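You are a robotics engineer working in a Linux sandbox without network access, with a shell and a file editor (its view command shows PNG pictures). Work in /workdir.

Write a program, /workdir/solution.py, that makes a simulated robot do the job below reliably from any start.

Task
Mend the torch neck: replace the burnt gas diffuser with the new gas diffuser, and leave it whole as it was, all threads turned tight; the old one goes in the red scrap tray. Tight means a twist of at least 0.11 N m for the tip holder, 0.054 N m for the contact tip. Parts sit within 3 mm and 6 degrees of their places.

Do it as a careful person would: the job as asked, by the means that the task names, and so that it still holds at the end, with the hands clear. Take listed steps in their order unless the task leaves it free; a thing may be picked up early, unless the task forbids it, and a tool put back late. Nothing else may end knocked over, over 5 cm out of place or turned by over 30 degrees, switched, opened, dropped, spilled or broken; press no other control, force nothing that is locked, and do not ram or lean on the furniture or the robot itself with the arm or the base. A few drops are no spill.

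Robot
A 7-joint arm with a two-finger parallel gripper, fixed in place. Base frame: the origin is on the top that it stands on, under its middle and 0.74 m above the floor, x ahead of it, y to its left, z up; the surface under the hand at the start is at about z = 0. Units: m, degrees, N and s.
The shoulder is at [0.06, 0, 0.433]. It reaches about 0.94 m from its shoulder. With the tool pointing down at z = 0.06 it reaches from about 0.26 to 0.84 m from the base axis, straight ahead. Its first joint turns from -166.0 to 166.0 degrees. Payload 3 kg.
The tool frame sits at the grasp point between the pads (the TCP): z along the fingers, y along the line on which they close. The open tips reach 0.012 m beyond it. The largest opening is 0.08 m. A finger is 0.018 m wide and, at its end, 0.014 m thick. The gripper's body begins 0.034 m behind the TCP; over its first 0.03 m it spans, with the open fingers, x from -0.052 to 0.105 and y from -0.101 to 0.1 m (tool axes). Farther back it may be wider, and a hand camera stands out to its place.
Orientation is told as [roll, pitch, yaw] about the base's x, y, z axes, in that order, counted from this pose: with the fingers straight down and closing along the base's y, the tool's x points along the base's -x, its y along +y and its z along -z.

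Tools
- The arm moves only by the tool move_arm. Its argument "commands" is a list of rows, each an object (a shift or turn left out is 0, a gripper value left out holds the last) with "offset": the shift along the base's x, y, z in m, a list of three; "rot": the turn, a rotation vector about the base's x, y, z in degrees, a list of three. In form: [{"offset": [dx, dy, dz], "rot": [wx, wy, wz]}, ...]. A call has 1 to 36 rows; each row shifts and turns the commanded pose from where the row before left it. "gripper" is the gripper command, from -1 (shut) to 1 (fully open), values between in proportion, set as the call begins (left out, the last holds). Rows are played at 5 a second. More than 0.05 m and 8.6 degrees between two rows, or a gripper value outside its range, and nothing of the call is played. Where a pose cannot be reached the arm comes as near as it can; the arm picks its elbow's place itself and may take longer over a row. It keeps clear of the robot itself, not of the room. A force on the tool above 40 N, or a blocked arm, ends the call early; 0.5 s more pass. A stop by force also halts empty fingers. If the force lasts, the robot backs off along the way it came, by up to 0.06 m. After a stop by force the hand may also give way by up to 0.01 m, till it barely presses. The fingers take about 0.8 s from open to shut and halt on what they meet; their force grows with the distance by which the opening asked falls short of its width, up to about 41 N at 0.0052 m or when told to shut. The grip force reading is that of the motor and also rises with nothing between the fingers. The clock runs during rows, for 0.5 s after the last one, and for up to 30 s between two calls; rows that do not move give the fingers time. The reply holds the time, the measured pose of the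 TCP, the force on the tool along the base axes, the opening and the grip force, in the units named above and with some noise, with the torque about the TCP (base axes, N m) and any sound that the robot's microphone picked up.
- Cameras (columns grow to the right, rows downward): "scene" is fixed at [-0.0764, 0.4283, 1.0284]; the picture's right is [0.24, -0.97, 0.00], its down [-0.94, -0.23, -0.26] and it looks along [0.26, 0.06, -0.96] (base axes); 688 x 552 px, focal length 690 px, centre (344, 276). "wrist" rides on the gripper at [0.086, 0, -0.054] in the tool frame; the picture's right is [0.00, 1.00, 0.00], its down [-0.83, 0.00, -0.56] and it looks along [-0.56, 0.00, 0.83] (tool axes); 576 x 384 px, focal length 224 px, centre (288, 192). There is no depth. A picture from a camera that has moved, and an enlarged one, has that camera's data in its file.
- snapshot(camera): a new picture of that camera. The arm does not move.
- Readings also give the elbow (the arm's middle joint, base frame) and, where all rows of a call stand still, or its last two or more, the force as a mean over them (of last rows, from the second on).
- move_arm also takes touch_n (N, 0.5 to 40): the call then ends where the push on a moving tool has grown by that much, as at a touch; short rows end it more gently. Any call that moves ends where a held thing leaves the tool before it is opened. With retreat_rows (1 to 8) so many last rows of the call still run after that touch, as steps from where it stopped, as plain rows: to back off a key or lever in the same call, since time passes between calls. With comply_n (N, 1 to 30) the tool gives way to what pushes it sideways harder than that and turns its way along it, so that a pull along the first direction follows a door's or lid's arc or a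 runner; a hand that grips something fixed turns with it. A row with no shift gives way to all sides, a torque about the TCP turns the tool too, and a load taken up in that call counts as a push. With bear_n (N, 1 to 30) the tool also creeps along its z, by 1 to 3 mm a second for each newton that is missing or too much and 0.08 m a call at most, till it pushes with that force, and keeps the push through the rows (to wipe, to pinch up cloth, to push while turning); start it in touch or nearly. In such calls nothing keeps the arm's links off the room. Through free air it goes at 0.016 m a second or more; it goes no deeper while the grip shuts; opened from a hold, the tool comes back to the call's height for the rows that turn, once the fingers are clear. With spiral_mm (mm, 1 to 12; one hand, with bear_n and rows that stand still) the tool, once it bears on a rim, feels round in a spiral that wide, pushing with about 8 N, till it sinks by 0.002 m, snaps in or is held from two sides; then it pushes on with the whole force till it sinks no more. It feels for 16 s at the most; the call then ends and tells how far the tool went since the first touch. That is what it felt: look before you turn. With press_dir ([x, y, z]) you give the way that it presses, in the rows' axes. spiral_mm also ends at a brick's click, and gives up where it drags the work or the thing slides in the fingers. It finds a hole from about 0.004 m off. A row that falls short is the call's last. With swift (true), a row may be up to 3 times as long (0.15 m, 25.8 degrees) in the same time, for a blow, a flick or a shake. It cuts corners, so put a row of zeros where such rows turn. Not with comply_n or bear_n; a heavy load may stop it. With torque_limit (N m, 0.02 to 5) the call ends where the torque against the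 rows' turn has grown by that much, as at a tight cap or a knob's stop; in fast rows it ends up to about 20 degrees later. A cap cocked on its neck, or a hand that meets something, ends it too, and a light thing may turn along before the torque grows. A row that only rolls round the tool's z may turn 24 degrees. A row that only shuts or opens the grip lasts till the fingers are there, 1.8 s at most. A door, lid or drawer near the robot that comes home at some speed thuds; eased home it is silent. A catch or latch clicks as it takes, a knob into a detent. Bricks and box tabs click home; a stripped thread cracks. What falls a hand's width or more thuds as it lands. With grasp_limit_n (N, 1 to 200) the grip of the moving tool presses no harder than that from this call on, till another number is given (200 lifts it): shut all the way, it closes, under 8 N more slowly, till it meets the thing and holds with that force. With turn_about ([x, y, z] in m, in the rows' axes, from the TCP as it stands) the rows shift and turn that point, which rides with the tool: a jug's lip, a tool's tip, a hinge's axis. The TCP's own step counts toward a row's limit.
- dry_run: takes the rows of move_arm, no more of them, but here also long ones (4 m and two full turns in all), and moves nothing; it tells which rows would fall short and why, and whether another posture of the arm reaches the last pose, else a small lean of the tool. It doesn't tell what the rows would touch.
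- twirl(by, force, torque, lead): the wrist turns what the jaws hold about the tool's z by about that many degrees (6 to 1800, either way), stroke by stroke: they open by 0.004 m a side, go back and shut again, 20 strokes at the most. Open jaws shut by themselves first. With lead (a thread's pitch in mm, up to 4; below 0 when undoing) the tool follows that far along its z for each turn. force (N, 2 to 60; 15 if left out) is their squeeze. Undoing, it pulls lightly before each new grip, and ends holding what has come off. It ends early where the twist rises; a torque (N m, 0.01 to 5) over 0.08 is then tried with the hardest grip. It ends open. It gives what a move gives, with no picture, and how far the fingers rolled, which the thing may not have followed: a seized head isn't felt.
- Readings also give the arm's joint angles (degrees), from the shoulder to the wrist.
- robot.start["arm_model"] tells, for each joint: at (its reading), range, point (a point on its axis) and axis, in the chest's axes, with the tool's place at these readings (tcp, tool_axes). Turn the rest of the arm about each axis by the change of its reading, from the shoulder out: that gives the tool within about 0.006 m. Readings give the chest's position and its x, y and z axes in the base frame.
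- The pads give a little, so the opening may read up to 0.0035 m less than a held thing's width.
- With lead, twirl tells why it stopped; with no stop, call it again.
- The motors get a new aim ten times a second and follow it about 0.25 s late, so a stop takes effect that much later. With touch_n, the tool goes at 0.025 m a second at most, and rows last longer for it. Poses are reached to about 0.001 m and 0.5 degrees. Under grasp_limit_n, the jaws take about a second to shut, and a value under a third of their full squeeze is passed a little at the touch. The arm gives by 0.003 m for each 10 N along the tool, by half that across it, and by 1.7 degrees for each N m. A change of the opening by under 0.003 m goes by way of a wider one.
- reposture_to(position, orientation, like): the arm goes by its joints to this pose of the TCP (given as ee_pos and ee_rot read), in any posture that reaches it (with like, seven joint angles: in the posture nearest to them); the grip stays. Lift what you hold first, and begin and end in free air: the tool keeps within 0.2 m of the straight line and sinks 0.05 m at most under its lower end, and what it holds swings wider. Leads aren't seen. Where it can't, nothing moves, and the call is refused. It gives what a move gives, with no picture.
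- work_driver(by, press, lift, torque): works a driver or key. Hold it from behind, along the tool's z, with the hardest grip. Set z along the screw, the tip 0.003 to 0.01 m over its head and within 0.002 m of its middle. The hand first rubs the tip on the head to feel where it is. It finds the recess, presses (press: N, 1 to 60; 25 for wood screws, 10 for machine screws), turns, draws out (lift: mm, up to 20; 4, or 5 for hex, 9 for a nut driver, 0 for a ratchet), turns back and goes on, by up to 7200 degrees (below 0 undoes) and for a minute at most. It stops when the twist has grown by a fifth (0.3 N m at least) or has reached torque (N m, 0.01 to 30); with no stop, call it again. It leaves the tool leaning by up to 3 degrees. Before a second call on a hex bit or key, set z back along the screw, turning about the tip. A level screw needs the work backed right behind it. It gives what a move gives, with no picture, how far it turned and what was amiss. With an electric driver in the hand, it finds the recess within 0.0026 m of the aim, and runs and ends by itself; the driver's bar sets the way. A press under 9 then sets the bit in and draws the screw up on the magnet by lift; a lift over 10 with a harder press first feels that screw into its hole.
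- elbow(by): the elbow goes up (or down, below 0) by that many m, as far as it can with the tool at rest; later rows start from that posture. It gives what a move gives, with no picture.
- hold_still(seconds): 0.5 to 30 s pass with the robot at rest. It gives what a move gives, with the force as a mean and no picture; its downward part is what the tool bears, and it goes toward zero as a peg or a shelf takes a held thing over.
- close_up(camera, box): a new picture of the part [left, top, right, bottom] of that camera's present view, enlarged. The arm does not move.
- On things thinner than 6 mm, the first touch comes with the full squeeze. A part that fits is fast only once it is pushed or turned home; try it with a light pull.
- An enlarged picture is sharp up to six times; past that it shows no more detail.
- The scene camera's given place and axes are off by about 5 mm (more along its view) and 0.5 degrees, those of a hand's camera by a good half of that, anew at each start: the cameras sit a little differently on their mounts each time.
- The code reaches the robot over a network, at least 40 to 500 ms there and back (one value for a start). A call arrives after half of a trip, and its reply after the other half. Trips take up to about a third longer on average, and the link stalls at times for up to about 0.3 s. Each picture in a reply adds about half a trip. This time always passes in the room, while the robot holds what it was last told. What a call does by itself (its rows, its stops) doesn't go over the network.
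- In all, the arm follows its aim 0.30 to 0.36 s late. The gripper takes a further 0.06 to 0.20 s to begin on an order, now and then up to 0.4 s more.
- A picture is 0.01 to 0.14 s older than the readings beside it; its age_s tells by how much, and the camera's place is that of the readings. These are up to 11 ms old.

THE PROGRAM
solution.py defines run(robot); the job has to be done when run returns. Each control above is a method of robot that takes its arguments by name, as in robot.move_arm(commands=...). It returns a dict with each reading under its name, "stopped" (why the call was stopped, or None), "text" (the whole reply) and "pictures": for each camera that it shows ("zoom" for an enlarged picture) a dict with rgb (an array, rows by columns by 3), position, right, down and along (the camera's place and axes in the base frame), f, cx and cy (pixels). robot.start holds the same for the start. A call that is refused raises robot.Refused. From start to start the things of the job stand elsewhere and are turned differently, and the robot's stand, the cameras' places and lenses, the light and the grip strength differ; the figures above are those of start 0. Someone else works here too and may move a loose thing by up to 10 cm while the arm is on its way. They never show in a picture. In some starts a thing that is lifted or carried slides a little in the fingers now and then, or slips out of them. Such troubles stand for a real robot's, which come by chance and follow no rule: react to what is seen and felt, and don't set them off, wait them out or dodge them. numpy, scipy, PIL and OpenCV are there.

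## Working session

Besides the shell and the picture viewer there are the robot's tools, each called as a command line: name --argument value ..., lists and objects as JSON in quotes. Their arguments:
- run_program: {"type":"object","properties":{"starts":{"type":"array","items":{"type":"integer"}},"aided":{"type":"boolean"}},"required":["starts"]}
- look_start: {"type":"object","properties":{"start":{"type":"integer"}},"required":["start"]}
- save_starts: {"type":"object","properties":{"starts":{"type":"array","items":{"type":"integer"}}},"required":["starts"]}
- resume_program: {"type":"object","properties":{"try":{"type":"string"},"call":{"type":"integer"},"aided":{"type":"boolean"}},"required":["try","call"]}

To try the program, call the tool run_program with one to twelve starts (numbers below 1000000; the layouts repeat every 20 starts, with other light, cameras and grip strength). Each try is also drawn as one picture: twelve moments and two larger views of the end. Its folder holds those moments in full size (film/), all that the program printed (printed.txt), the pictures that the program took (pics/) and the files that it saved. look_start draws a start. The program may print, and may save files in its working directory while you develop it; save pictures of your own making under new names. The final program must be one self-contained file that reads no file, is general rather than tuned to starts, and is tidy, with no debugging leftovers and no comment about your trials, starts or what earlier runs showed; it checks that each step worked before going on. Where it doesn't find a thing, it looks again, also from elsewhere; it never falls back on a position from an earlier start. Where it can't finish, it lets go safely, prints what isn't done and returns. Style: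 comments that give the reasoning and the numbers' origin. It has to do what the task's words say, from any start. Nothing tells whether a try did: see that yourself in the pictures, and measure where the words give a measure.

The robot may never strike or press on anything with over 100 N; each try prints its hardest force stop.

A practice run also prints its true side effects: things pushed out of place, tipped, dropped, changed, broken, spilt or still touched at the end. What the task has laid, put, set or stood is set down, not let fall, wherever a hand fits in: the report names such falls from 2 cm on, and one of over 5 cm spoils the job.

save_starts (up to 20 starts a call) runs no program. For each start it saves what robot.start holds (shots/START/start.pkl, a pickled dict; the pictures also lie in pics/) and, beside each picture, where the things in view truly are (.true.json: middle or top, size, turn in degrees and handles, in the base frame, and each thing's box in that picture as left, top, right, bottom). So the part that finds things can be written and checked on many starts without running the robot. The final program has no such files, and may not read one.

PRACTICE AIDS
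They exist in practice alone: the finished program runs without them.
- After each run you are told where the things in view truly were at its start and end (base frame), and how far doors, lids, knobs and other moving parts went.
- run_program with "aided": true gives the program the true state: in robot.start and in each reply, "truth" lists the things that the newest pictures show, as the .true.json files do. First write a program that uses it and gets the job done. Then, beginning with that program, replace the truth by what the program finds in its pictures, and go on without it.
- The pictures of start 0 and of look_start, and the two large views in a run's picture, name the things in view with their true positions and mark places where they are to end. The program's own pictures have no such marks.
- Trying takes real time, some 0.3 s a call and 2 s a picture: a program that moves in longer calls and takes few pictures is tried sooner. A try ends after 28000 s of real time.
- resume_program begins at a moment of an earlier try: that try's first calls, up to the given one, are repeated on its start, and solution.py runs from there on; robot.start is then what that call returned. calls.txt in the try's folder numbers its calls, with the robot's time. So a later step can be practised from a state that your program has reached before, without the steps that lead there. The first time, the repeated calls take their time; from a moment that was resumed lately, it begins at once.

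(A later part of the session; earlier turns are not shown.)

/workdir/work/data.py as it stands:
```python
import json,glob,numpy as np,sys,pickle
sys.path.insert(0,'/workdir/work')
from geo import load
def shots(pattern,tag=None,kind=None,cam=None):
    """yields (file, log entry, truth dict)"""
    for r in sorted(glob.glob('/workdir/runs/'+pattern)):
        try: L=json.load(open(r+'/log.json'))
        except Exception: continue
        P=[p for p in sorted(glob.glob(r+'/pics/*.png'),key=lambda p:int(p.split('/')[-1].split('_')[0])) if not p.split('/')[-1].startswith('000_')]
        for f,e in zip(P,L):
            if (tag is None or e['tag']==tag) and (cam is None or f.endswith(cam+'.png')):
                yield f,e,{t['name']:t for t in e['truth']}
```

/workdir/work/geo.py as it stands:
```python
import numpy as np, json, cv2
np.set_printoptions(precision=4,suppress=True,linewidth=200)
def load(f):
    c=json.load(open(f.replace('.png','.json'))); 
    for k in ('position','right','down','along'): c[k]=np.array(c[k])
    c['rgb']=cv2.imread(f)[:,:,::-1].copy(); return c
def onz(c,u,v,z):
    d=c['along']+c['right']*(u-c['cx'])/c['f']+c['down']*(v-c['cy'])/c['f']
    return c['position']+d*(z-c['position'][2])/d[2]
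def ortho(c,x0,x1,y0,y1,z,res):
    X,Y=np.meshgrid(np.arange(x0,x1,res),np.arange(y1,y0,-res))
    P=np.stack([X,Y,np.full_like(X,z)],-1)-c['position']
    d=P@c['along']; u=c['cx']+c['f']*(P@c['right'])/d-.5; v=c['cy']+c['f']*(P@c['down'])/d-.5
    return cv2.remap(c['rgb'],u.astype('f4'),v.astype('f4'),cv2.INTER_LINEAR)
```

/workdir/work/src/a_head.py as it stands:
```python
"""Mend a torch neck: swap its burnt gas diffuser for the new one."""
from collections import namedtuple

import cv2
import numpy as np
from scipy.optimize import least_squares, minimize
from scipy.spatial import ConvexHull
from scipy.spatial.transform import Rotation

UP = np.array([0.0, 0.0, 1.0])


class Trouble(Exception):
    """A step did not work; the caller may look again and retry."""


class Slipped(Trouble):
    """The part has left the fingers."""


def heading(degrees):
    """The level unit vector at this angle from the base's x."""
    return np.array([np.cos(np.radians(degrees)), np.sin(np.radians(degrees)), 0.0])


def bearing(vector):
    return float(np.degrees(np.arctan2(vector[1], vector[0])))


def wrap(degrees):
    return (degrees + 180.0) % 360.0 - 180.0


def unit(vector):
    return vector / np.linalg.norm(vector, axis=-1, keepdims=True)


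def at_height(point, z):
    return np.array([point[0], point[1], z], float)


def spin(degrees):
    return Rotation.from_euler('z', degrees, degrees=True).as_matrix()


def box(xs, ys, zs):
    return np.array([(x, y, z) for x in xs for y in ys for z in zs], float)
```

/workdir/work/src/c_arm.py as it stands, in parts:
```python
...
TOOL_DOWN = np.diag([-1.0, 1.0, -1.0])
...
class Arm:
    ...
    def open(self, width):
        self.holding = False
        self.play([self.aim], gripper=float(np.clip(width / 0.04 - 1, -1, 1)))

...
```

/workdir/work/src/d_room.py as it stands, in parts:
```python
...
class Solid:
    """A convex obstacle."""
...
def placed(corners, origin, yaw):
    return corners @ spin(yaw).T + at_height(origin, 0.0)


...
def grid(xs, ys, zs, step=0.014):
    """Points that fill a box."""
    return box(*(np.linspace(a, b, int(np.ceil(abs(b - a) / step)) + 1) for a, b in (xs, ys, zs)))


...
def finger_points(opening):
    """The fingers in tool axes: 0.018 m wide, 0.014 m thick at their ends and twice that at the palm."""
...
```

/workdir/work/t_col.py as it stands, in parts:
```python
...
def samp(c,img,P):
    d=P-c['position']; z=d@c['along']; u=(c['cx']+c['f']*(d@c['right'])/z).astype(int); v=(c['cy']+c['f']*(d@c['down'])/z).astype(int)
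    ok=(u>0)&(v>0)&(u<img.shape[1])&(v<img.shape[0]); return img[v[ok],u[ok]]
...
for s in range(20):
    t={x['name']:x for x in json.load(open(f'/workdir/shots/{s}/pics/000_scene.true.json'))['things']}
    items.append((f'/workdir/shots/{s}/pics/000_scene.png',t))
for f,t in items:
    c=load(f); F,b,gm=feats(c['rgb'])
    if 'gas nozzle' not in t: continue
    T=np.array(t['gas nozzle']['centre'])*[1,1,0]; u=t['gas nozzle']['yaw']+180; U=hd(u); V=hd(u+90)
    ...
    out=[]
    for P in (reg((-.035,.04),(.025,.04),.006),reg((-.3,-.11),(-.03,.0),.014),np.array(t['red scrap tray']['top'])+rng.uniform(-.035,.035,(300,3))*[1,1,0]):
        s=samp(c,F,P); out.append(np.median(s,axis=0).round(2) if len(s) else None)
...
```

View /workdir/work/a.png

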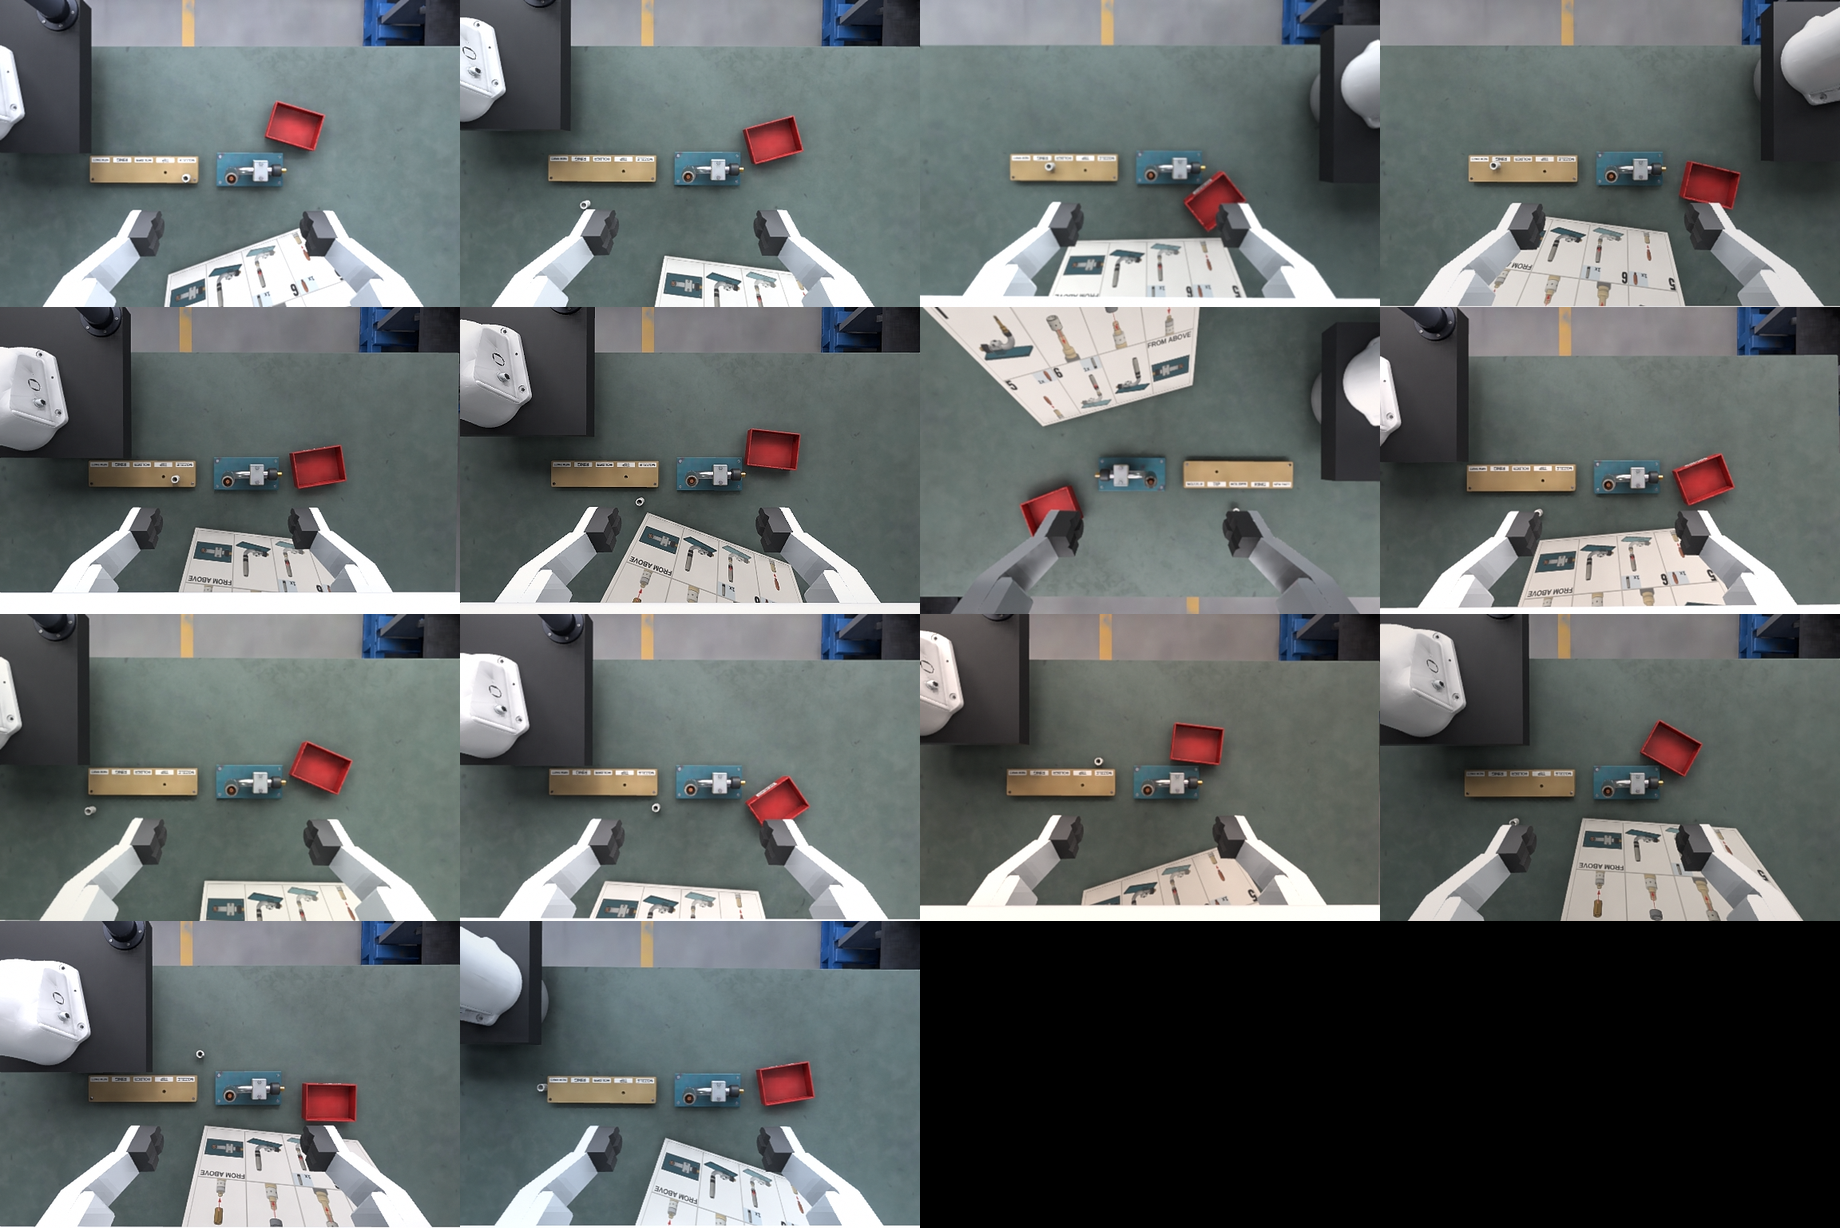

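```bash
cd /workdir && cat > work/src/b_sight.py <<'E'
# ---------------------------------------------------------------- pictures

class Picture:
    """A picture with its camera. The offset corrects the camera's place; the hand's hulls mark what it hides."""

    def __init__(self, data, offset=0.0, hand=()):
        self.eye = np.array(data['position'], float) + offset
        self.basis = np.array([data['right'], data['down'], data['along']], float)
        self.focal = data['f']
        self.centre = np.array([data['cx'], data['cy']]) - 0.5
        # Logarithms turn light and colour cast into constants; the 6 keeps the grain of dark places down.
        self.log = np.log(np.asarray(data['rgb'], np.float32) + 6)
        self.size = np.array(self.log.shape[1::-1])
        self.visible = np.ones(self.log.shape[:2], np.float32)
        for points in hand:
            cv2.fillConvexPoly(self.visible, cv2.convexHull(self.pixels(points).round().astype(np.int32)), 0.0)
        self.edge_fields = {}

    def pixels(self, points):
        local = (points - self.eye) @ self.basis.T
        return self.centre + self.focal * local[..., :2] / np.maximum(local[..., 2:], 0.005)

    def read(self, image, pixels):
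        """The image's values at these pixels, 0 beyond its border."""
        flat = np.resize(pixels.astype(np.float32), (pixels.size // 2000 + 1, 1000, 2))
        values = cv2.remap(image, flat, None, cv2.INTER_LINEAR).reshape(-1, *image.shape[2:])
        return values[:pixels.size // 2].reshape(*pixels.shape[:-1], *image.shape[2:])

    def at(self, image, points):
        return self.read(image, self.pixels(points))

    @cached_property
    def colours(self):
        """Masks of the things' colours, told from the bench's own green so that light and cast drop out."""
        red, green, blue = cv2.split(cv2.GaussianBlur(self.log, (0, 0), 0.7))
        tints = np.dstack([red - green, blue - green, (red + green + blue) / 3])
        # A cast trades red for blue and leaves their sum, which is about -0.14 on the bench and 0 on grey things.
        greenish = (abs(tints[..., 0] + tints[..., 1] + 0.15) < 0.06) & (abs(tints[..., 0] - tints[..., 1]) < 0.35)
        red, blue, light = cv2.split(tints - (np.median(tints[greenish], axis=0) if greenish.any() else 0))
        # Measured (red, blue): plate (-0.3, 0.14), rack (0.27, -0.28), tray (1.2, 0.05), paper (0.12, 0.02).
        # Each bound lies about halfway between such a colour and its neighbour's.
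        masks = {'teal': (red < -0.13) & (blue > 0.06) & (blue < 0.3) & (blue < -0.75 * red),
                 'tan': (red > 0.15) & (red < 0.5) & (blue < -0.14),
                 'red': (red > 0.55) & (blue > -0.15),
                 'white': (abs(red - 0.13) < 0.1) & (abs(blue - 0.02) < 0.11) & (light > 0.2),
                 'bench': (abs(red) < 0.08) & (abs(blue) < 0.07) & (red + blue < 0.08) & (abs(light + 0.1) < 0.5)}
        return {name: mask * self.visible for name, mask in masks.items()}

    @cached_property
    def specks(self):
        """A mask of what is small and stands out from its surroundings by 15 % in some colour."""
        grey = (self.log * 45).astype(np.uint8)
        return (cv2.absdiff(grey, cv2.medianBlur(grey, 31)).max(axis=2) > 0.15 * 45) * self.visible

    def edges(self, blur):
        """The edges as vectors at twice their angle, so that dark-to-light and light-to-dark count alike.
        Their length nears 1 for steps of well over 8 % in brightness."""
        blur = round(max(blur, 0.6), 1)
        if blur not in self.edge_fields:
            down, right = np.gradient(cv2.GaussianBlur(self.log, (0, 0), blur), axis=(0, 1))
            field = np.dstack([(right ** 2 - down ** 2).mean(axis=2), (2 * right * down).mean(axis=2)])
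            field *= 2 * np.pi * (blur ** 2 + 0.5)
            step = np.sqrt(np.linalg.norm(field, axis=2)) + 1e-6
            self.edge_fields[blur] = field * (self.visible / (step * (step + 0.08)))[..., None]
        return self.edge_fields[blur]


def climb(score, seeds, steps, rounds=9):
    """The best-scoring pose near the seeds: the six best are tried a step to each side, with ever smaller
    steps. The score also gets the step's share of the first, to blur by."""
    around = np.array(list(product((0, -1, 1), repeat=len(steps)))) * steps
    poses = np.asarray(seeds, float)
    for share in 0.65 ** np.arange(rounds + 1):
        values = np.concatenate([score(poses[i:i + 3000], share) for i in range(0, len(poses), 3000)])
        best = poses[np.argsort(-values)[:6]]
        poses = np.unique((best[:, None] + around * share).reshape(-1, len(steps)), axis=0)
    return best[0], float(values.max())


def patch(middle, reach, step):
    """Level places (x, y) that fill a circle."""
    line = np.arange(-(reach // step), reach // step + 1) * step
    places = np.stack(np.meshgrid(line, line), axis=-1).reshape(-1, 2)
    return places[np.linalg.norm(places, axis=1) <= reach] + middle[:2]


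def with_yaws(places, step):
    yaws = np.arange(0, 360, step)
    return np.column_stack([np.repeat(places, len(yaws), axis=0), np.tile(yaws, len(places))])


# ---------------------------------------------------------------- the things on the bench

def rim(xs, ys, z, out):
    """Points along a level rectangle's sides, that much outside of it."""
    (x0, x1), (y0, y1) = xs, ys
    return np.vstack([grid(xs, (y, y), (z, z), (x1 - x0) / 12) for y in (y0 - out, y1 + out)] +
                     [grid((x, x), ys, (z, z), (y1 - y0) / 8) for x in (x0 - out, x1 + out)])


def sloped(points):
    """Lays level points onto the leaflet's face, which rises 0.26 m over 0.147 m."""
    return np.column_stack([points[:, 0], np.outer(points[:, 1], unit(np.array([0.147, 0.26])))])


class Fixture:
    """A thing known by a coloured rectangular face; all sizes are measured in the pictures."""

    def __init__(self, colour, xs, ys, heights, bodies, lay=lambda points: points, other=np.zeros((0, 3))):
        self.colour, self.bodies, self.other = colour, bodies, other
        self.band = lambda out: lay(np.vstack([rim(xs, ys, z, out) for z in heights]))
        self.margin = min(np.ptp(xs), np.ptp(ys)) / 6
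        self.middle = self.band(0).mean(axis=0)

    def score(self, pictures, poses, share):
        """Own colour just inside the outline and bench just outside it, against the reverse."""
        out = max(self.margin * share, 0.003)
        turn = np.exp(1j * np.radians(poses[:, 2:]))
        total = 0.0
        for points, sign in ((self.band(-out), 1), (self.band(-self.margin), 1),
                             (np.vstack([self.band(out), self.other]), -2)):
            level = (points[:, 0] + 1j * points[:, 1]) * turn + poses[:, :1] + 1j * poses[:, 1:2]
            world = np.dstack([level.real, level.imag, np.broadcast_to(points[:, 2], level.shape)])
            for picture in pictures:
                own = picture.colours[self.colour]
                total += sign * picture.at(own - picture.colours['bench'], world).mean(axis=1)
        return total / (4 * len(pictures))

    def find(self, pictures, middle, reach):
        """Place and yaw of the best match within reach, and its score (1 if perfect and wholly seen)."""
        places = patch(middle, reach, self.margin)
        points = np.column_stack([places, np.full(len(places), self.middle[2])])
        share = sum(picture.at(cv2.blur(picture.colours[self.colour], (25, 25)), points) for picture in pictures)
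        if share.max() < 0.1:
            return None, 0.0
        seeds = with_yaws(places[share > 0.4 * share.max()], 10)
        shift = complex(*self.middle[:2]) * np.exp(1j * np.radians(seeds[:, 2]))
        seeds[:, :2] -= np.column_stack([shift.real, shift.imag])
        return climb(lambda poses, share: self.score(pictures, poses, share), seeds,
                     np.array([self.margin, self.margin, 6.0]))

    def solids(self, pose):
        return [Solid(placed(body, pose, pose[2])) for body in self.bodies]


# The torch's frame has its origin under the upright stem and x towards the clamp, whose top is not teal.
TORCH = Fixture('teal', (-0.0405, 0.1375), (-0.044, 0.044), [0.006],
                [box((-0.0405, 0.1375), (-0.044, 0.044), (0, 0.006)),
                 box((0.05, 0.14), (-0.027, 0.027), (0, 0.06)),
                 box((-0.014, 0.055), (-0.014, 0.014), (0, 0.085))])
RACK = Fixture('tan', (-0.145, 0.145), (-0.035, 0.035), [0.014], [box((-0.145, 0.145), (-0.035, 0.035), (0, 0.014))])
TRAY = Fixture('red', (-0.065, 0.065), (-0.048, 0.048), [0.0, 0.03],
               [box((x, x + 0.005), (-0.048, 0.048), (0, 0.03)) for x in (-0.065, 0.06)] +
               [box((-0.065, 0.065), (y, y + 0.005), (0, 0.03)) for y in (-0.048, 0.043)])
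LEAFLET = Fixture('white', (-0.21, 0.21), (0.0, 0.3), [0.0],
                  [np.vstack([box((-0.21, 0.21), (0, 0.193), (0,)), box((-0.21, 0.21), (0.14, 0.153), (0.265,))])],
                  lay=sloped)


E
python - <<'E'
s=open('/workdir/work/src/a_head.py').read()
s=s.replace("from collections import namedtuple\n","from collections import namedtuple\nfrom functools import cached_property\nfrom itertools import product\n").replace("from scipy.optimize import least_squares, minimize\n","")
open('/workdir/work/src/a_head.py','w').write(s)
E
cat > work/lib.py <<'E'
import sys; sys.path.insert(0,'/workdir/work')
from data import *
import os
exec(''.join(open('/workdir/work/src/'+f).read() for f in ('a_head.py','c_arm.py','d_room.py','b_sight.py','b_parts.py') if os.path.exists('/workdir/work/src/'+f)))
def axes_of(rot): return Rotation.from_euler('xyz',rot,degrees=True).as_matrix()@TOOL_DOWN
def hulls(e):
    A=axes_of(e['rot']); p=np.array(e['p']); F=finger_points(e['w']); 
    H=[F[F[:,1]>0],F[F[:,1]<0],box((-.05,.035),(-.1,.1),(-.034,-.04))]
    pad=box(*[(-.003,.003)]*3)
    return [(h[:,None]+pad).reshape(-1,3)@A.T+p for h in H]
def pic(f,e=None,off=np.zeros(3)):
    c=load(f)
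    if e is None or f.endswith('scene.png'): return Picture(c)
    return Picture(c,axes_of(e['rot'])@off,hulls(e))
def rgb(p): return np.clip(np.exp(p.log)-6,0,255).astype(np.uint8)[:,:,::-1].copy()
def dots(im,p,P,col=(0,255,255)):
    for u,v in p.pixels(P).reshape(-1,2):
        if abs(u)<3000 and abs(v)<3000: cv2.circle(im,(int(round(u)),int(round(v))),1,col,-1)
def sheet(ims,cols,sc=1,out='/workdir/work/a.png'):
    h=max(i.shape[0] for i in ims); w=max(i.shape[1] for i in ims)
    M=np.zeros((h*((len(ims)+cols-1)//cols),w*cols,3),np.uint8)
    for k,i in enumerate(ims): M[k//cols*h:k//cols*h+i.shape[0],k%cols*w:k%cols*w+i.shape[1]]=i
    cv2.imwrite(out,cv2.resize(M,None,fx=sc,fy=sc,interpolation=cv2.INTER_AREA))
E
cat > work/t_lay.py <<'E'
from lib import *
import time
items=[(f,e,t) for f,e,t in shots('02[12]*','survey',cam='wrist')]
if len(sys.argv)>1:
  items=[]
  for s in range(20):
    t={x['name']:x for x in json.load(open(f'/workdir/shots/{s}/pics/000_scene.true.json'))['things']}
    items.append((f'/workdir/shots/{s}/pics/000_scene.png',None,t))
ims=[]
for f,e,t in items:
    p=pic(f,e); im=rgb(p); t0=time.time()
    T=np.array(t['gas nozzle']['centre']); u=t['gas nozzle']['yaw']+180
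    a,sa=TORCH.find([p],np.zeros(3),.85); out=f"{f.split('/')[3]} torch {((a[:2]-T[:2])*1000).round()} {wrap(a[2]-u):.0f} s{sa:.2f}"
    dots(im,p,placed(TORCH.band(0),a,a[2]))
    b,s=RACK.find([p],a,.5); out+=f" | rack {((b[:2]-(T-.238*heading(u))[:2])*1000).round()} {wrap(2*(b[2]-u))/2:.0f} s{s:.2f}"; dots(im,p,placed(RACK.band(0),b,b[2]))
    b,s=TRAY.find([p],a,.5); tr=t['red scrap tray']; out+=f" | tray {((b[:2]-tr['top'][:2])*1000).round()} {wrap(2*(b[2]-tr['yaw']))/2:.0f} s{s:.2f}"; dots(im,p,placed(TRAY.band(0),b,b[2]))
    b,s=LEAFLET.find([p],a,.6); dots(im,p,placed(LEAFLET.band(0),b,b[2]),(255,0,255))
    if 'leaflet' in t: l=t['leaflet']; out+=f" | leaf {((spin(-l['yaw'])@(at_height(b,0)-l['centre']))[:2]*1000).round()} {wrap(b[2]-l['yaw']):.0f}"
    print(out,f"s{s:.2f} {time.time()-t0:.1f}s"); ims.append(im)
sheet(ims,5 if len(sys.argv)>1 else 4,.55 if len(sys.argv)>1 else .8)
E
cd work && python t_lay.py
```

```text
021_start0 torch [4. 4.] 0 s0.51 | rack [18. 10.] 1 s0.43 | tray [ 3. -5.] -0 s0.36 | leaf [-181. -655.] -32 s0.16 0.4s
021_start1 torch [3. 0.] -1 s0.55 | rack [17.  4.] 1 s0.49 | tray [ 1. -4.] 1 s0.35 s0.16 0.5s
021_start2 torch [-3. -4.] -0 s0.58 | rack [-7.  5.] -1 s0.53 | tray [  4. -17.] 2 s0.25 | leaf [ 143. -675.] 12 s0.16 0.4s
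022_start10 torch [-101.    0.] 180 s0.52 | rack [-5. 11.] -0 s0.43 | tray [-6. -6.] 1 s0.37 | leaf [ 169. -598.] 20 s0.15 0.4s
022_start11 torch [-4. -4.] -0 s0.67 | rack [12.  5.] 2 s0.45 | tray [-5. -8.] 0 s0.43 | leaf [ 198. -629.] -7 s0.16 0.4s
022_start12 torch [-3. 98.] 180 s0.59 | rack [9. 5.] 0 s0.49 | tray [-1.  1.] -0 s0.37 | leaf [ 254. -592.] 7 s0.15 0.4s
022_start13 torch [-2. -4.] 1 s0.49 | rack [ -3. -15.] -2 s0.44 | tray [  3. -28.] 21 s0.21 | leaf [  5. -95.] 0 s0.42 0.4s
022_start14 torch [ 2. 96.] -179 s0.60 | rack [20.  5.] 1 s0.43 | tray [-1. -3.] -1 s0.36 | leaf [ -21. -621.] -17 s0.15 0.5s
022_start15 torch [-4.  4.] -1 s0.50 | rack [11.  8.] 1 s0.42 | tray [1. 6.] -0 s0.34 s0.15 0.5s
022_start3 torch [  1. 100.] -180 s0.57 | rack [18.  8.] 2 s0.42 | tray [-3.  2.] -0 s0.28 s0.16 0.4s
022_start4 torch [ 0. 95.] 180 s0.51 | rack [14.  4.] 1 s0.50 | tray [ 3. -7.] 0 s0.41 s0.16 0.4s
022_start5 torch [ 1. 93.] 179 s0.45 | rack [16.  2.] -0 s0.45 | tray [-1. -9.] -0 s0.36 | leaf [218. -68.] 81 s0.16 0.4s
022_start6 torch [-1.  4.] -0 s0.55 | rack [15.  7.] 2 s0.42 | tray [-7.  5.] 0 s0.42 | leaf [213. -74.] 83 s0.16 0.4s
022_start9 torch [-1. -2.] -1 s0.55 | rack [ 2. -2.] -0 s0.35 | tray [-5. -0.] -1 s0.37 | leaf [ 321. -587.] 30 s0.15 0.5s
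```

```bash
cd /workdir/work && cat > t_mask.py <<'E'
from lib import *
items=[(f,e) for f,e,t in shots('02[12]*','survey',cam='wrist')][1::2]+[(f'/workdir/shots/{s}/pics/000_scene.png',None) for s in (2,5,6,14,10)]
ims=[]
for f,e in items:
    p=pic(f,e); im=np.zeros(p.log.shape,np.uint8)
    for n,c in dict(teal=(255,200,0),tan=(0,200,255),red=(0,0,255),white=(255,255,255),bench=(0,90,0)).items(): im[p.colours[n]>0]=c
    im[p.visible==0]=(90,0,90); ims.append(im)
sheet(ims,4,.7)
E
python t_mask.py
```

```text
(no output)
```

View /workdir/work/a.png

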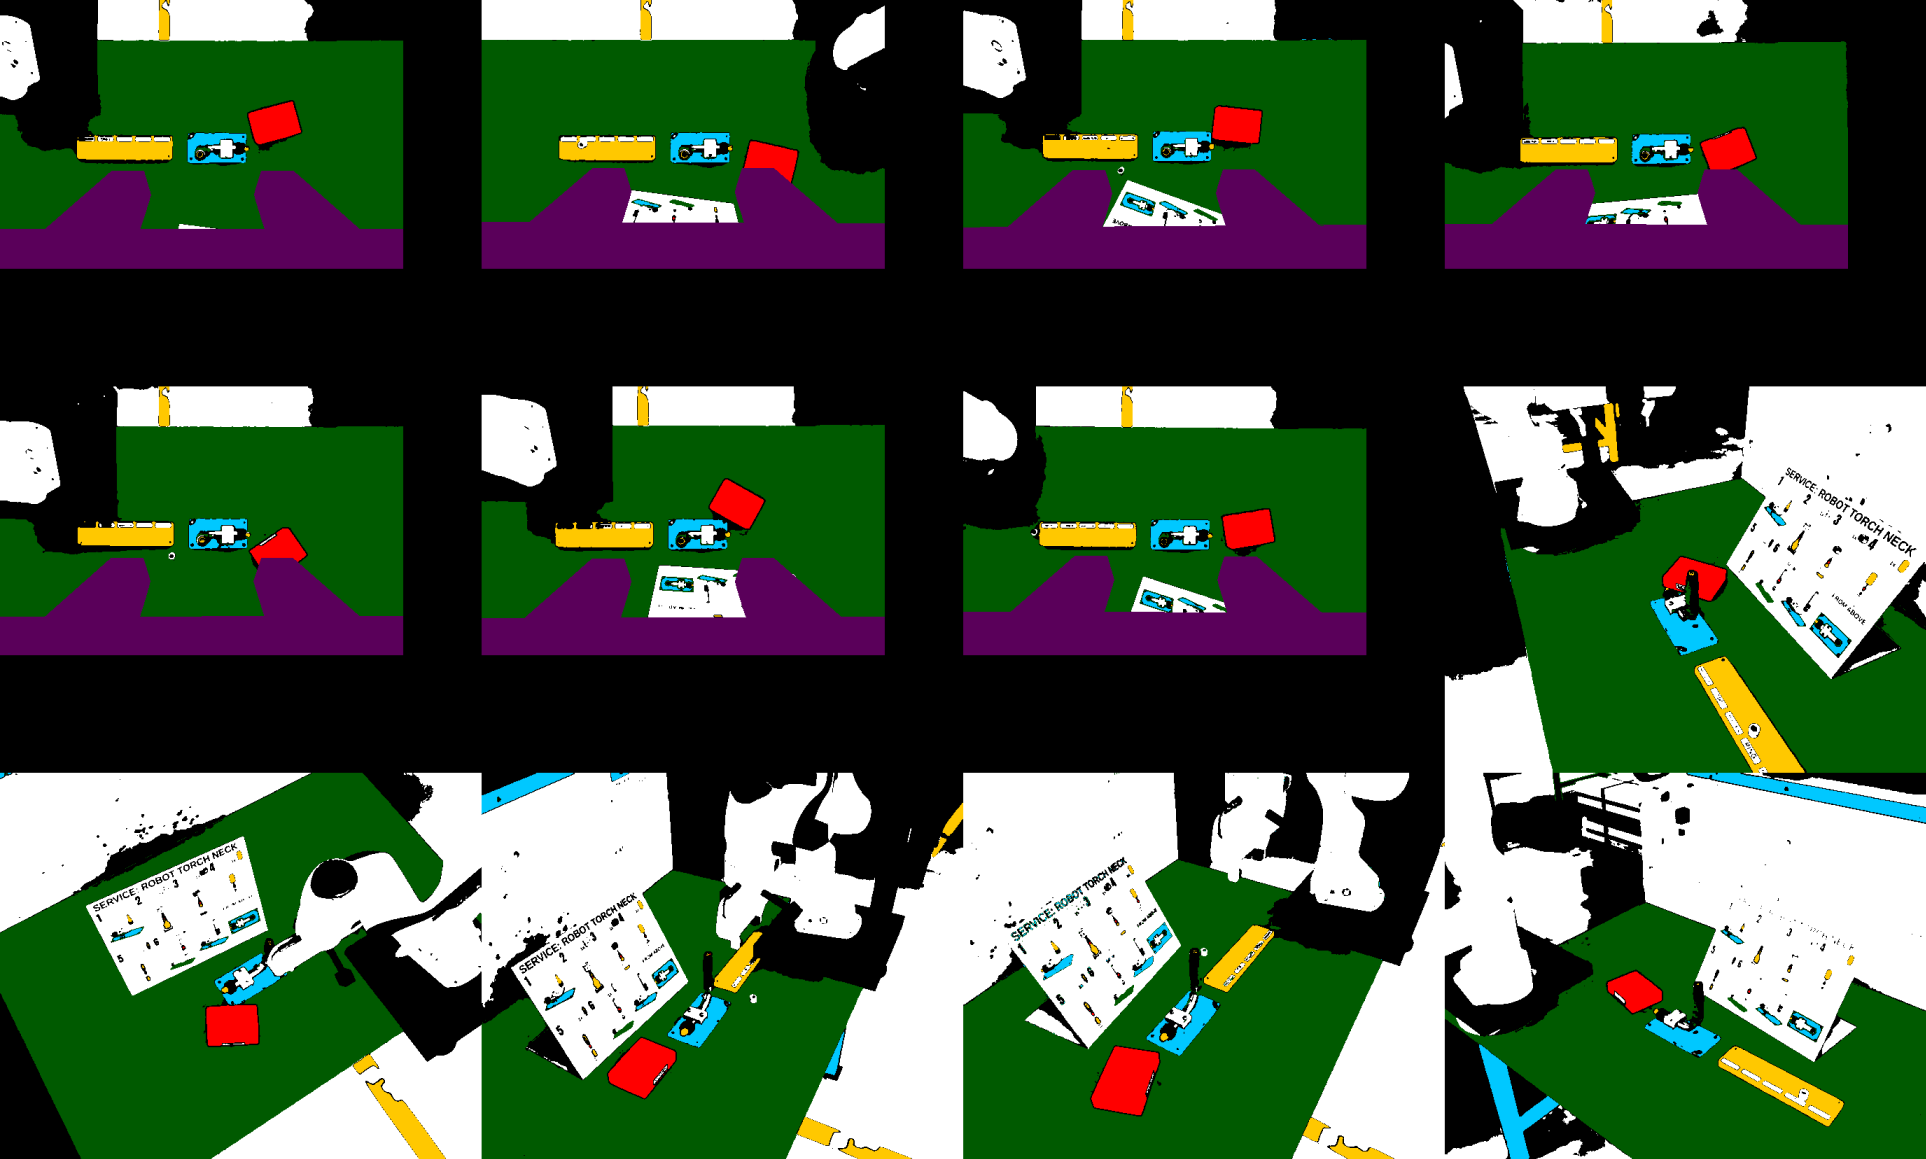

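```bash
cd /workdir/work && python - <<'E'
s=open('src/b_sight.py').read()
a=s.index("class Fixture:"); b=s.index("    def solids(self, pose):")
s=s[:a]+'''class Fixture:
    """A thing known by a coloured rectangular face; all sizes are measured in the pictures."""

    def __init__(self, colour, xs, ys, heights, bodies, lay=lambda points: points, white=None):
        self.colour, self.bodies, self.white = colour, bodies, white
        self.step = min(np.ptp(xs), np.ptp(ys)) / 6
        self.inside, self.outside = (
            lay(np.vstack([rim(xs, ys, z, side * self.step * 0.5 ** i) for z in heights for i in range(4)]))
            for side in (-1, 1))
        self.middle = self.inside.mean(axis=0)

    def score(self, pictures, poses):
        """For the share of the outline where the colour ends; against, where it goes on or bench lies inside."""
        def world(points):
            level = (points[:, 0] + 1j * points[:, 1]) * np.exp(1j * np.radians(poses[:, 2:]))
            return np.dstack([level.real + poses[:, :1], level.imag + poses[:, 1:2], 0 * level.real + points[:, 2]])

        inside, outside = world(self.inside), world(self.outside)
        total = 0.0
        for picture in pictures:
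            own = picture.colours[self.colour]
            within = picture.at(np.dstack([own, picture.colours['bench']]), inside)
            beyond = picture.at(picture.visible - 1.5 * own, outside)
            total += (within[..., 0] * beyond - within[..., 1]).mean(axis=1)
            if self.white is not None:
                total += 0.2 * picture.at(picture.colours['white'], world(self.white)).mean(axis=1)
        return total

    def refine(self, pictures, seeds):
        return climb(lambda poses, _: self.score(pictures, poses), seeds, np.array([self.step, self.step, 6.0]), 10)

    def find(self, pictures, middle, reach):
        """Place and yaw of the best match within reach, and its score: up to about 1 for each picture."""
        places = patch(middle, reach, self.step)
        points = np.column_stack([places, np.full(len(places), self.middle[2])])
        share = sum(picture.at(cv2.blur(picture.colours[self.colour], (25, 25)), points) for picture in pictures)
        seeds = with_yaws(places[share > 0.2], 10)
        if not len(seeds):
            return None, 0.0
        shift = complex(*self.middle[:2]) * np.exp(1j * np.radians(seeds[:, 2]))
        return self.refine(pictures, seeds - np.column_stack([shift.real, shift.imag, 0 * shift.real]))

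'''+s[b:]
s=s.replace("whose top is not teal.","whose top is white.").replace("""(0, 0.085))])""","""(0, 0.085))],
                white=grid((0.058, 0.083), (-0.02, 0.02), (0.055, 0.055)))""")
open('src/b_sight.py','w').write(s)
s=open('t_lay.py').read()
for n in ('TORCH','RACK','TRAY','LEAFLET'): s=s.replace(n+'.band(0)',n+'.inside[-44:]')
s=s.replace("ims=[]\n","ims=[]\nBOTH=os.environ.get('BOTH')\n").replace("p=pic(f,e);","p=pic(f,e); PP=[p]+([pic(f.replace('002_wrist','003_scene')),pic(f.replace('002_wrist','000_scene'))] if BOTH else []);").replace("LEAFLET.find([p]","LEAFLET.find(PP")
open('t_lay.py','w').write(s)
s=open('lib.py').read()
s=s.replace("box((-.05,.035),(-.1,.1),(-.034,-.04))]","box((-.05,.02),(-.1,.1),(-.04,-.045))]").replace("(-.003,.003)","(-.002,.002)")
open('lib.py','w').write(s)
E
BOTH=1 python t_lay.py; python t_lay.py s
```

```text
021_start0 torch [4. 3.] 0 s0.80 | rack [7. 6.] 0 s0.49 | tray [4. 1.] -0 s0.58 | leaf [  4. -91.] 0 s0.97 2.1s
021_start1 torch [ 5. -0.] 0 s0.82 | rack [6. 3.] -0 s0.51 | tray [4. 1.] 1 s0.55 s0.41 2.4s
021_start2 torch [-2. -3.] -0 s0.83 | rack [-8. -2.] -0 s0.51 | tray [ 6. 21.] 89 s0.26 | leaf [ -5. -94.] 1 s0.87 2.2s
022_start10 torch [-5.  1.] -0 s0.83 | rack [-6.  4.] -0 s0.47 | tray [-5. -2.] 0 s0.40 | leaf [-567. -658.] -107 s0.35 2.3s
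022_start11 torch [-3. -4.] 0 s0.88 | rack [-3.  3.] -0 s0.55 | tray [-2. -9.] 0 s0.56 | leaf [   8. -100.] 1 s0.86 2.0s
022_start12 torch [-2.  1.] 0 s0.85 | rack [-1.  4.] -0 s0.54 | tray [-1. -2.] -0 s0.59 | leaf [ -14. -100.] 1 s1.10 1.9s
022_start13 torch [-1. -3.] 0 s0.78 | rack [ 3. -6.] -1 s0.44 | tray [ 1. -6.] 1 s0.34 | leaf [-181. -576.] 164 s0.54 1.9s
022_start14 torch [ 4. -1.] 1 s0.85 | rack [8. 3.] -1 s0.47 | tray [ 3. -6.] -0 s0.40 | leaf [ 623. -399.] 79 s0.39 2.7s
022_start15 torch [-1.  4.] 1 s0.81 | rack [-0.  3.] -0 s0.47 | tray [-1.  2.] 0 s0.52 s0.86 2.2s
022_start3 torch [2. 4.] 0 s0.84 | rack [3. 7.] -0 s0.52 | tray [1. 1.] -2 s0.32 s0.54 2.7s
022_start4 torch [ 1. -2.] 0 s0.77 | rack [4. 3.] 0 s0.52 | tray [ 1. -5.] 0 s0.64 s0.96 2.1s
022_start5 torch [ 1. -3.] -0 s0.80 | rack [ 6. -4.] -0 s0.43 | tray [ 0. -4.] 0 s0.58 | leaf [ -1. -91.] -0 s1.75 2.3s
022_start6 torch [0. 3.] 1 s0.84 | rack [1. 7.] -0 s0.52 | tray [-1.  3.] -0 s0.45 | leaf [ -1. -96.] 1 s1.29 2.7s
022_start9 torch [-1. -3.] 0 s0.81 | rack [ 2. -4.] -0 s0.48 | tray [-2. -4.] -1 s0.52 | leaf [ 458. -726.] -69 s0.76 2.5s
0 torch [ 5. -3.] 1 s0.77 | rack [ 1. -0.] -0 s0.53 | tray [ 4. -6.] -0 s0.68 s0.45 1.2s
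1 torch [6. 3.] 1 s0.78 | rack [6. 7.] 0 s0.51 | tray [7. 0.] 0 s0.77 s0.49 1.3s
2 torch [-0. -4.] 0 s0.59 | rack [-6.  0.] 0 s0.42 | tray [-8.  0.] 1 s0.30 s0.21 1.4s
3 torch [-12.   0.] 1 s0.78 | rack [-11.   2.] 1 s0.36 | tray [-15.  -2.] 1 s0.44 s0.32 0.9s
4 torch [-7. -3.] 0 s0.72 | rack [-10.   0.] 0 s0.55 | tray [-6. -6.] 0 s0.57 s0.42 1.1s
5 torch [2. 2.] 0 s0.58 | rack [-487.  163.] 90 s0.33 | tray [1. 1.] -0 s0.62 s0.84 1.1s
6 torch [167.  21.] -162 s0.29 | rack [-4. 28.] -1 s0.39 | tray [-4.  6.] -1 s0.30 s0.28 1.4s
7 torch [-1. -6.] 1 s0.70 | rack [-0. -5.] 0 s0.56 | tray [-1. -7.] 0 s0.49 | leaf [  6. -94.] -0 s0.63 1.2sTraceback (most recent call last):
  File "/workdir/work/t_lay.py", line 17, in <module>
    b,s=TRAY.find([p],a,.5); tr=t['red scrap tray']; out+=f" | tray {((b[:2]-tr['top'][:2])*1000).round()} {wrap(2*(b[2]-tr['yaw']))/2:.0f} s{s:.2f}"; dots(im,p,placed(TRAY.inside[-44:],b,b[2]))
                                                                       ~^^^^
TypeError: 'NoneType' object is not subscriptable
```

```bash
cd /workdir/work && cat > t_leaf.py <<'E'
from lib import *
ims=[]
for f,e,t in shots('022_start13','survey',cam='wrist'):
    p=pic(f,e); l=t['leaflet']; o=np.array(l['centre'])*[1,1,0]+spin(l['yaw'])@[0,-.0965,0]
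    X,Y=np.meshgrid(np.arange(-.23,.23,.0005),np.arange(.31,-.01,-.0005))
    P=placed(sloped(np.column_stack([X.ravel(),Y.ravel(),0*X.ravel()])),o,l['yaw'])
    ims.append(p.at(rgb(p),P).reshape(*X.shape,3))
p=pic('/workdir/shots/7/pics/000_scene.png'); l=[x for x in json.load(open('/workdir/shots/7/pics/000_scene.true.json'))['things'] if x['name']=='leaflet'][0]
o=np.array(l['centre'])*[1,1,0]+spin(l['yaw'])@[0,-.0965,0]
P=placed(sloped(np.column_stack([X.ravel(),Y.ravel(),0*X.ravel()])),o,l['yaw']); ims.append(p.at(rgb(p),P).reshape(*X.shape,3))
sheet(ims,2,.9)
E
python t_leaf.py
```

```text
(no output)
```

View /workdir/work/a.png

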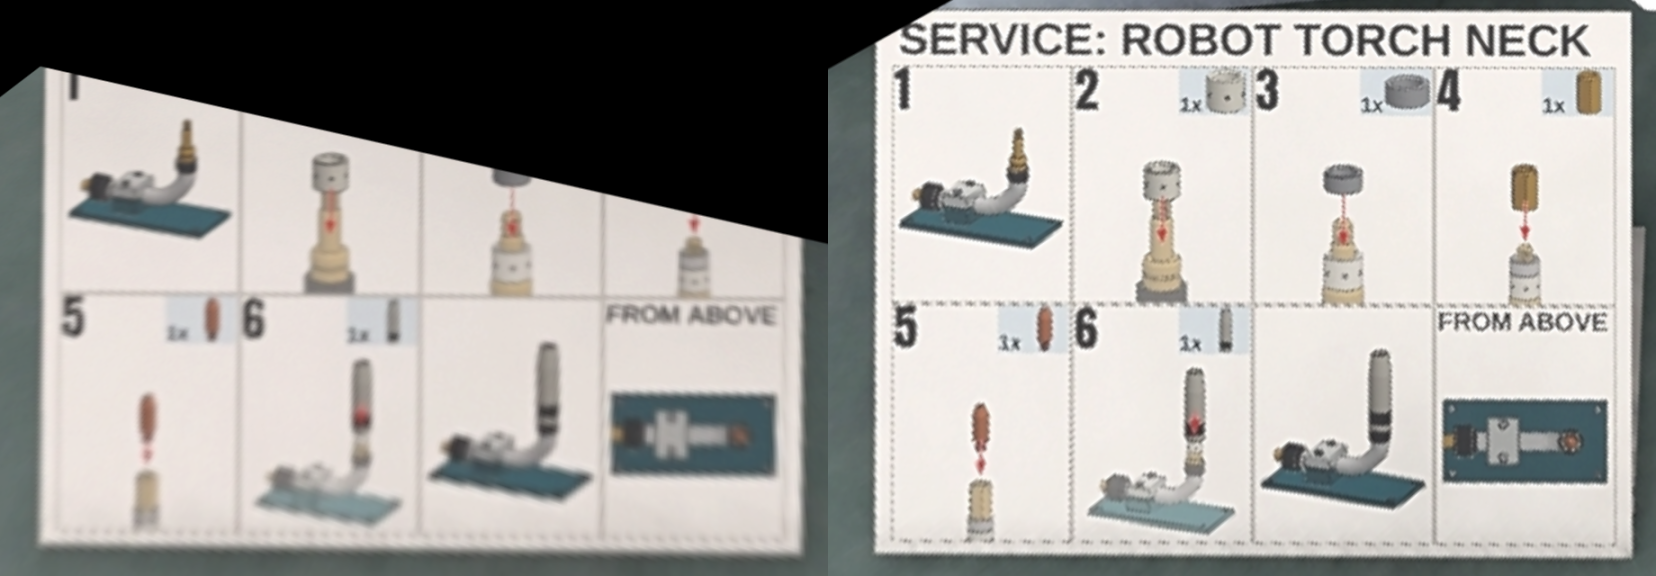

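```bash
cd /workdir/work && python - <<'E'
s=open('src/b_sight.py').read()
s=s.replace("lay=lambda points: points, white=None):","lay=lambda points: points, marks=None):").replace("self.colour, self.bodies, self.white = colour, bodies, white","self.colour, self.bodies, self.marks = colour, bodies, marks")
s=s.replace("""            if self.white is not None:
                total += 0.2 * picture.at(picture.colours['white'], world(self.white)).mean(axis=1)
""","""            if self.marks:
                total += 0.5 * picture.at(picture.blurred(self.marks[0], 5), world(self.marks[1])).mean(axis=1)
""")
s=s.replace("white=grid((0.058, 0.083), (-0.02, 0.02), (0.055, 0.055)))","marks=('white', grid((0.058, 0.083), (-0.02, 0.02), (0.055, 0.055))))")
s=s.replace("""                  lay=sloped)""","""                  sloped, ('teal', sloped(np.vstack([box((0.12, 0.155, 0.19), (0.052, 0.085), (0,)),
                                                     [(0.065, 0.042, 0), (-0.127, 0.188, 0)]]))))""")
s=s.replace("LEAFLET = Fixture(","# Floor and wall are as pale as the leaflet, but lack its teal drawings.\nLEAFLET = Fixture(")
s=s.replace("picture.at(cv2.blur(picture.colours[self.colour], (25, 25)), points)","picture.at(picture.blurred(self.colour, 25), points)")
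s=s.replace('''    @cached_property
    def specks(self):''','''    def blurred(self, colour, size):
        return cv2.blur(self.colours[colour], (size, size))

    @cached_property
    def specks(self):''')
s=s.replace("self.step = min(np.ptp(xs), np.ptp(ys)) / 6","self.step = min(np.ptp(ys) / 6, 0.03)")
open('src/b_sight.py','w').write(s)
s=open('t_lay.py').read()
s=s.replace("a,sa=TORCH.find([p],np.zeros(3),.85)","a,sa=TORCH.find([p],TRAY.find([p],np.zeros(3),1.)[0],.45)")
open('t_lay.py','w').write(s)
E
BOTH=1 python t_lay.py | cut -d'|' -f1,4; python t_lay.py s
```

```text
021_start0 torch [4. 3.] 0 s1.05 | leaf [  3. -92.] 0 s1.61 3.7s
021_start1 torch [ 5. -0.] 0 s1.08 
021_start2 torch [-2. -3.] -0 s1.08 | leaf [ -4. -97.] 0 s1.73 4.4s
022_start10 torch [-5.  1.] 0 s1.06 | leaf [ -21. -692.] 175 s0.92 4.1s
022_start11 torch [-3. -4.] 0 s1.12 | leaf [-45. 119.] -155 s0.37 3.1s
022_start12 torch [-2.  1.] 0 s1.07 | leaf [ -13. -102.] 1 s1.70 3.0s
022_start13 torch [ 391. -366.] -174 s0.65 | leaf [  6. -82.] -1 s1.35 2.1s
022_start14 torch [ 4. -1.] 1 s1.07 | leaf [  -1. -113.] 0 s1.23 5.8s
022_start15 torch [-2.  4.] 0 s1.05 
022_start3 torch [2. 3.] 0 s1.09 
022_start4 torch [ 1. -2.] 0 s1.01 
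022_start5 torch [ 1. -3.] 0 s1.05 | leaf [ -1. -93.] -0 s2.42 5.9s
022_start6 torch [-0.  3.] 1 s1.09 | leaf [ -3. -98.] 1 s2.13 5.6s
022_start9 torch [-1. -3.] 0 s1.05 | leaf [  2. -98.] 0 s1.81 5.5s
0 torch [ 4. -2.] 1 s1.01 | rack [ 6. -0.] 1 s0.52 | tray [ 4. -6.] -0 s0.68 s0.77 2.6s
1 torch [7. 3.] 1 s1.01 | rack [6. 7.] -0 s0.51 | tray [ 7. -0.] -0 s0.77 s0.72 3.0s
2 torch [126. 297.] 8 s0.68 | rack [-7. -0.] 0 s0.42 | tray [-8.  0.] 1 s0.30 s0.77 2.4s
3 torch [-12.   0.] 1 s1.06 | rack [-11.   2.] 1 s0.36 | tray [-15.  -1.] 1 s0.44 s0.85 1.7s
4 torch [-7. -3.] 0 s0.95 | rack [-10.   0.] 0 s0.55 | tray [-6. -6.] 0 s0.57 s0.68 2.3s
5 torch [1. 2.] 1 s0.80 | rack [-487.  163.] 90 s0.33 | tray [1. 1.] -0 s0.62 s1.09 2.2s
6 torch [401. 151.] 162 s0.63 | rack [-2. 98.] -0 s0.13 | tray [-4.  6.] -1 s0.30 s0.83 2.1s
7 torch [297. 252.] -174 s0.57 | rack [380. 128.] -85 s0.05 | tray [-1. -7.] 0 s0.49 | leaf [  4. -95.] -0 s0.98 1.5s
8 torch [10. -3.] 1 s0.79 | rack [14.  1.] 1 s0.43 | tray [ 8. -6.] 0 s0.70 s0.82 2.2s
9 torch [2. 6.] 0 s0.95 | rack [5. 7.] 0 s0.42 | tray [0. 5.] -0 s0.71 s0.99 2.8s
10 torch [138. 210.] -19 s0.61 | rack [-3. -6.] -0 s0.43 | tray [-0. -7.] -1 s0.28 s0.57 3.1s
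11 torch [-5. -3.] 1 s0.97 | rack [-2.  2.] 1 s0.37 | tray [-6. -6.] 1 s0.71 s0.20 1.9s
12 torch [-5. 14.] 1 s0.94 | rack [ 0. 15.] 1 s0.51 | tray [-5. 11.] 0 s0.57 | leaf [ -13. -104.] 0 s0.75 1.8s
13 torch [ -1. -16.] 1 s0.93 | rack [  3. -20.] 0 s0.52 | tray [ -4. -15.] 0 s0.65 s0.86 2.0s
14 torch [343.  81.] -177 s0.65 | rack [-23.  17.] 0 s0.39 | tray [-17.  -1.] -0 s0.44 s0.66 2.3s
15 torch [1. 1.] 0 s1.11 | rack [1. 3.] -0 s0.55 | tray [3. 1.] -0 s0.68 s0.80 1.9s
16 torch [511. -81.] 171 s0.61 | rack [ 459. -242.] 49 s0.06 | tray [14. -4.] 0 s0.66 s0.96 1.4s
17 torch [10. 16.] 1 s0.87 | rack [ 6. 20.] 0 s0.47 | tray [ 9. 16.] 0 s0.63 s0.81 2.1s
18 torch [  5. -13.] 1 s0.90 | rack [  5. -13.] -0 s0.54 | tray [  5. -14.] -0 s0.63 | leaf [  2. -82.] -1 s0.88 1.7s
19 torch [2. 4.] -0 s1.04 | rack [4. 4.] -1 s0.42 | tray [4. 2.] -1 s0.60 | leaf [ -1. -95.] 0 s0.64 1.6s
```

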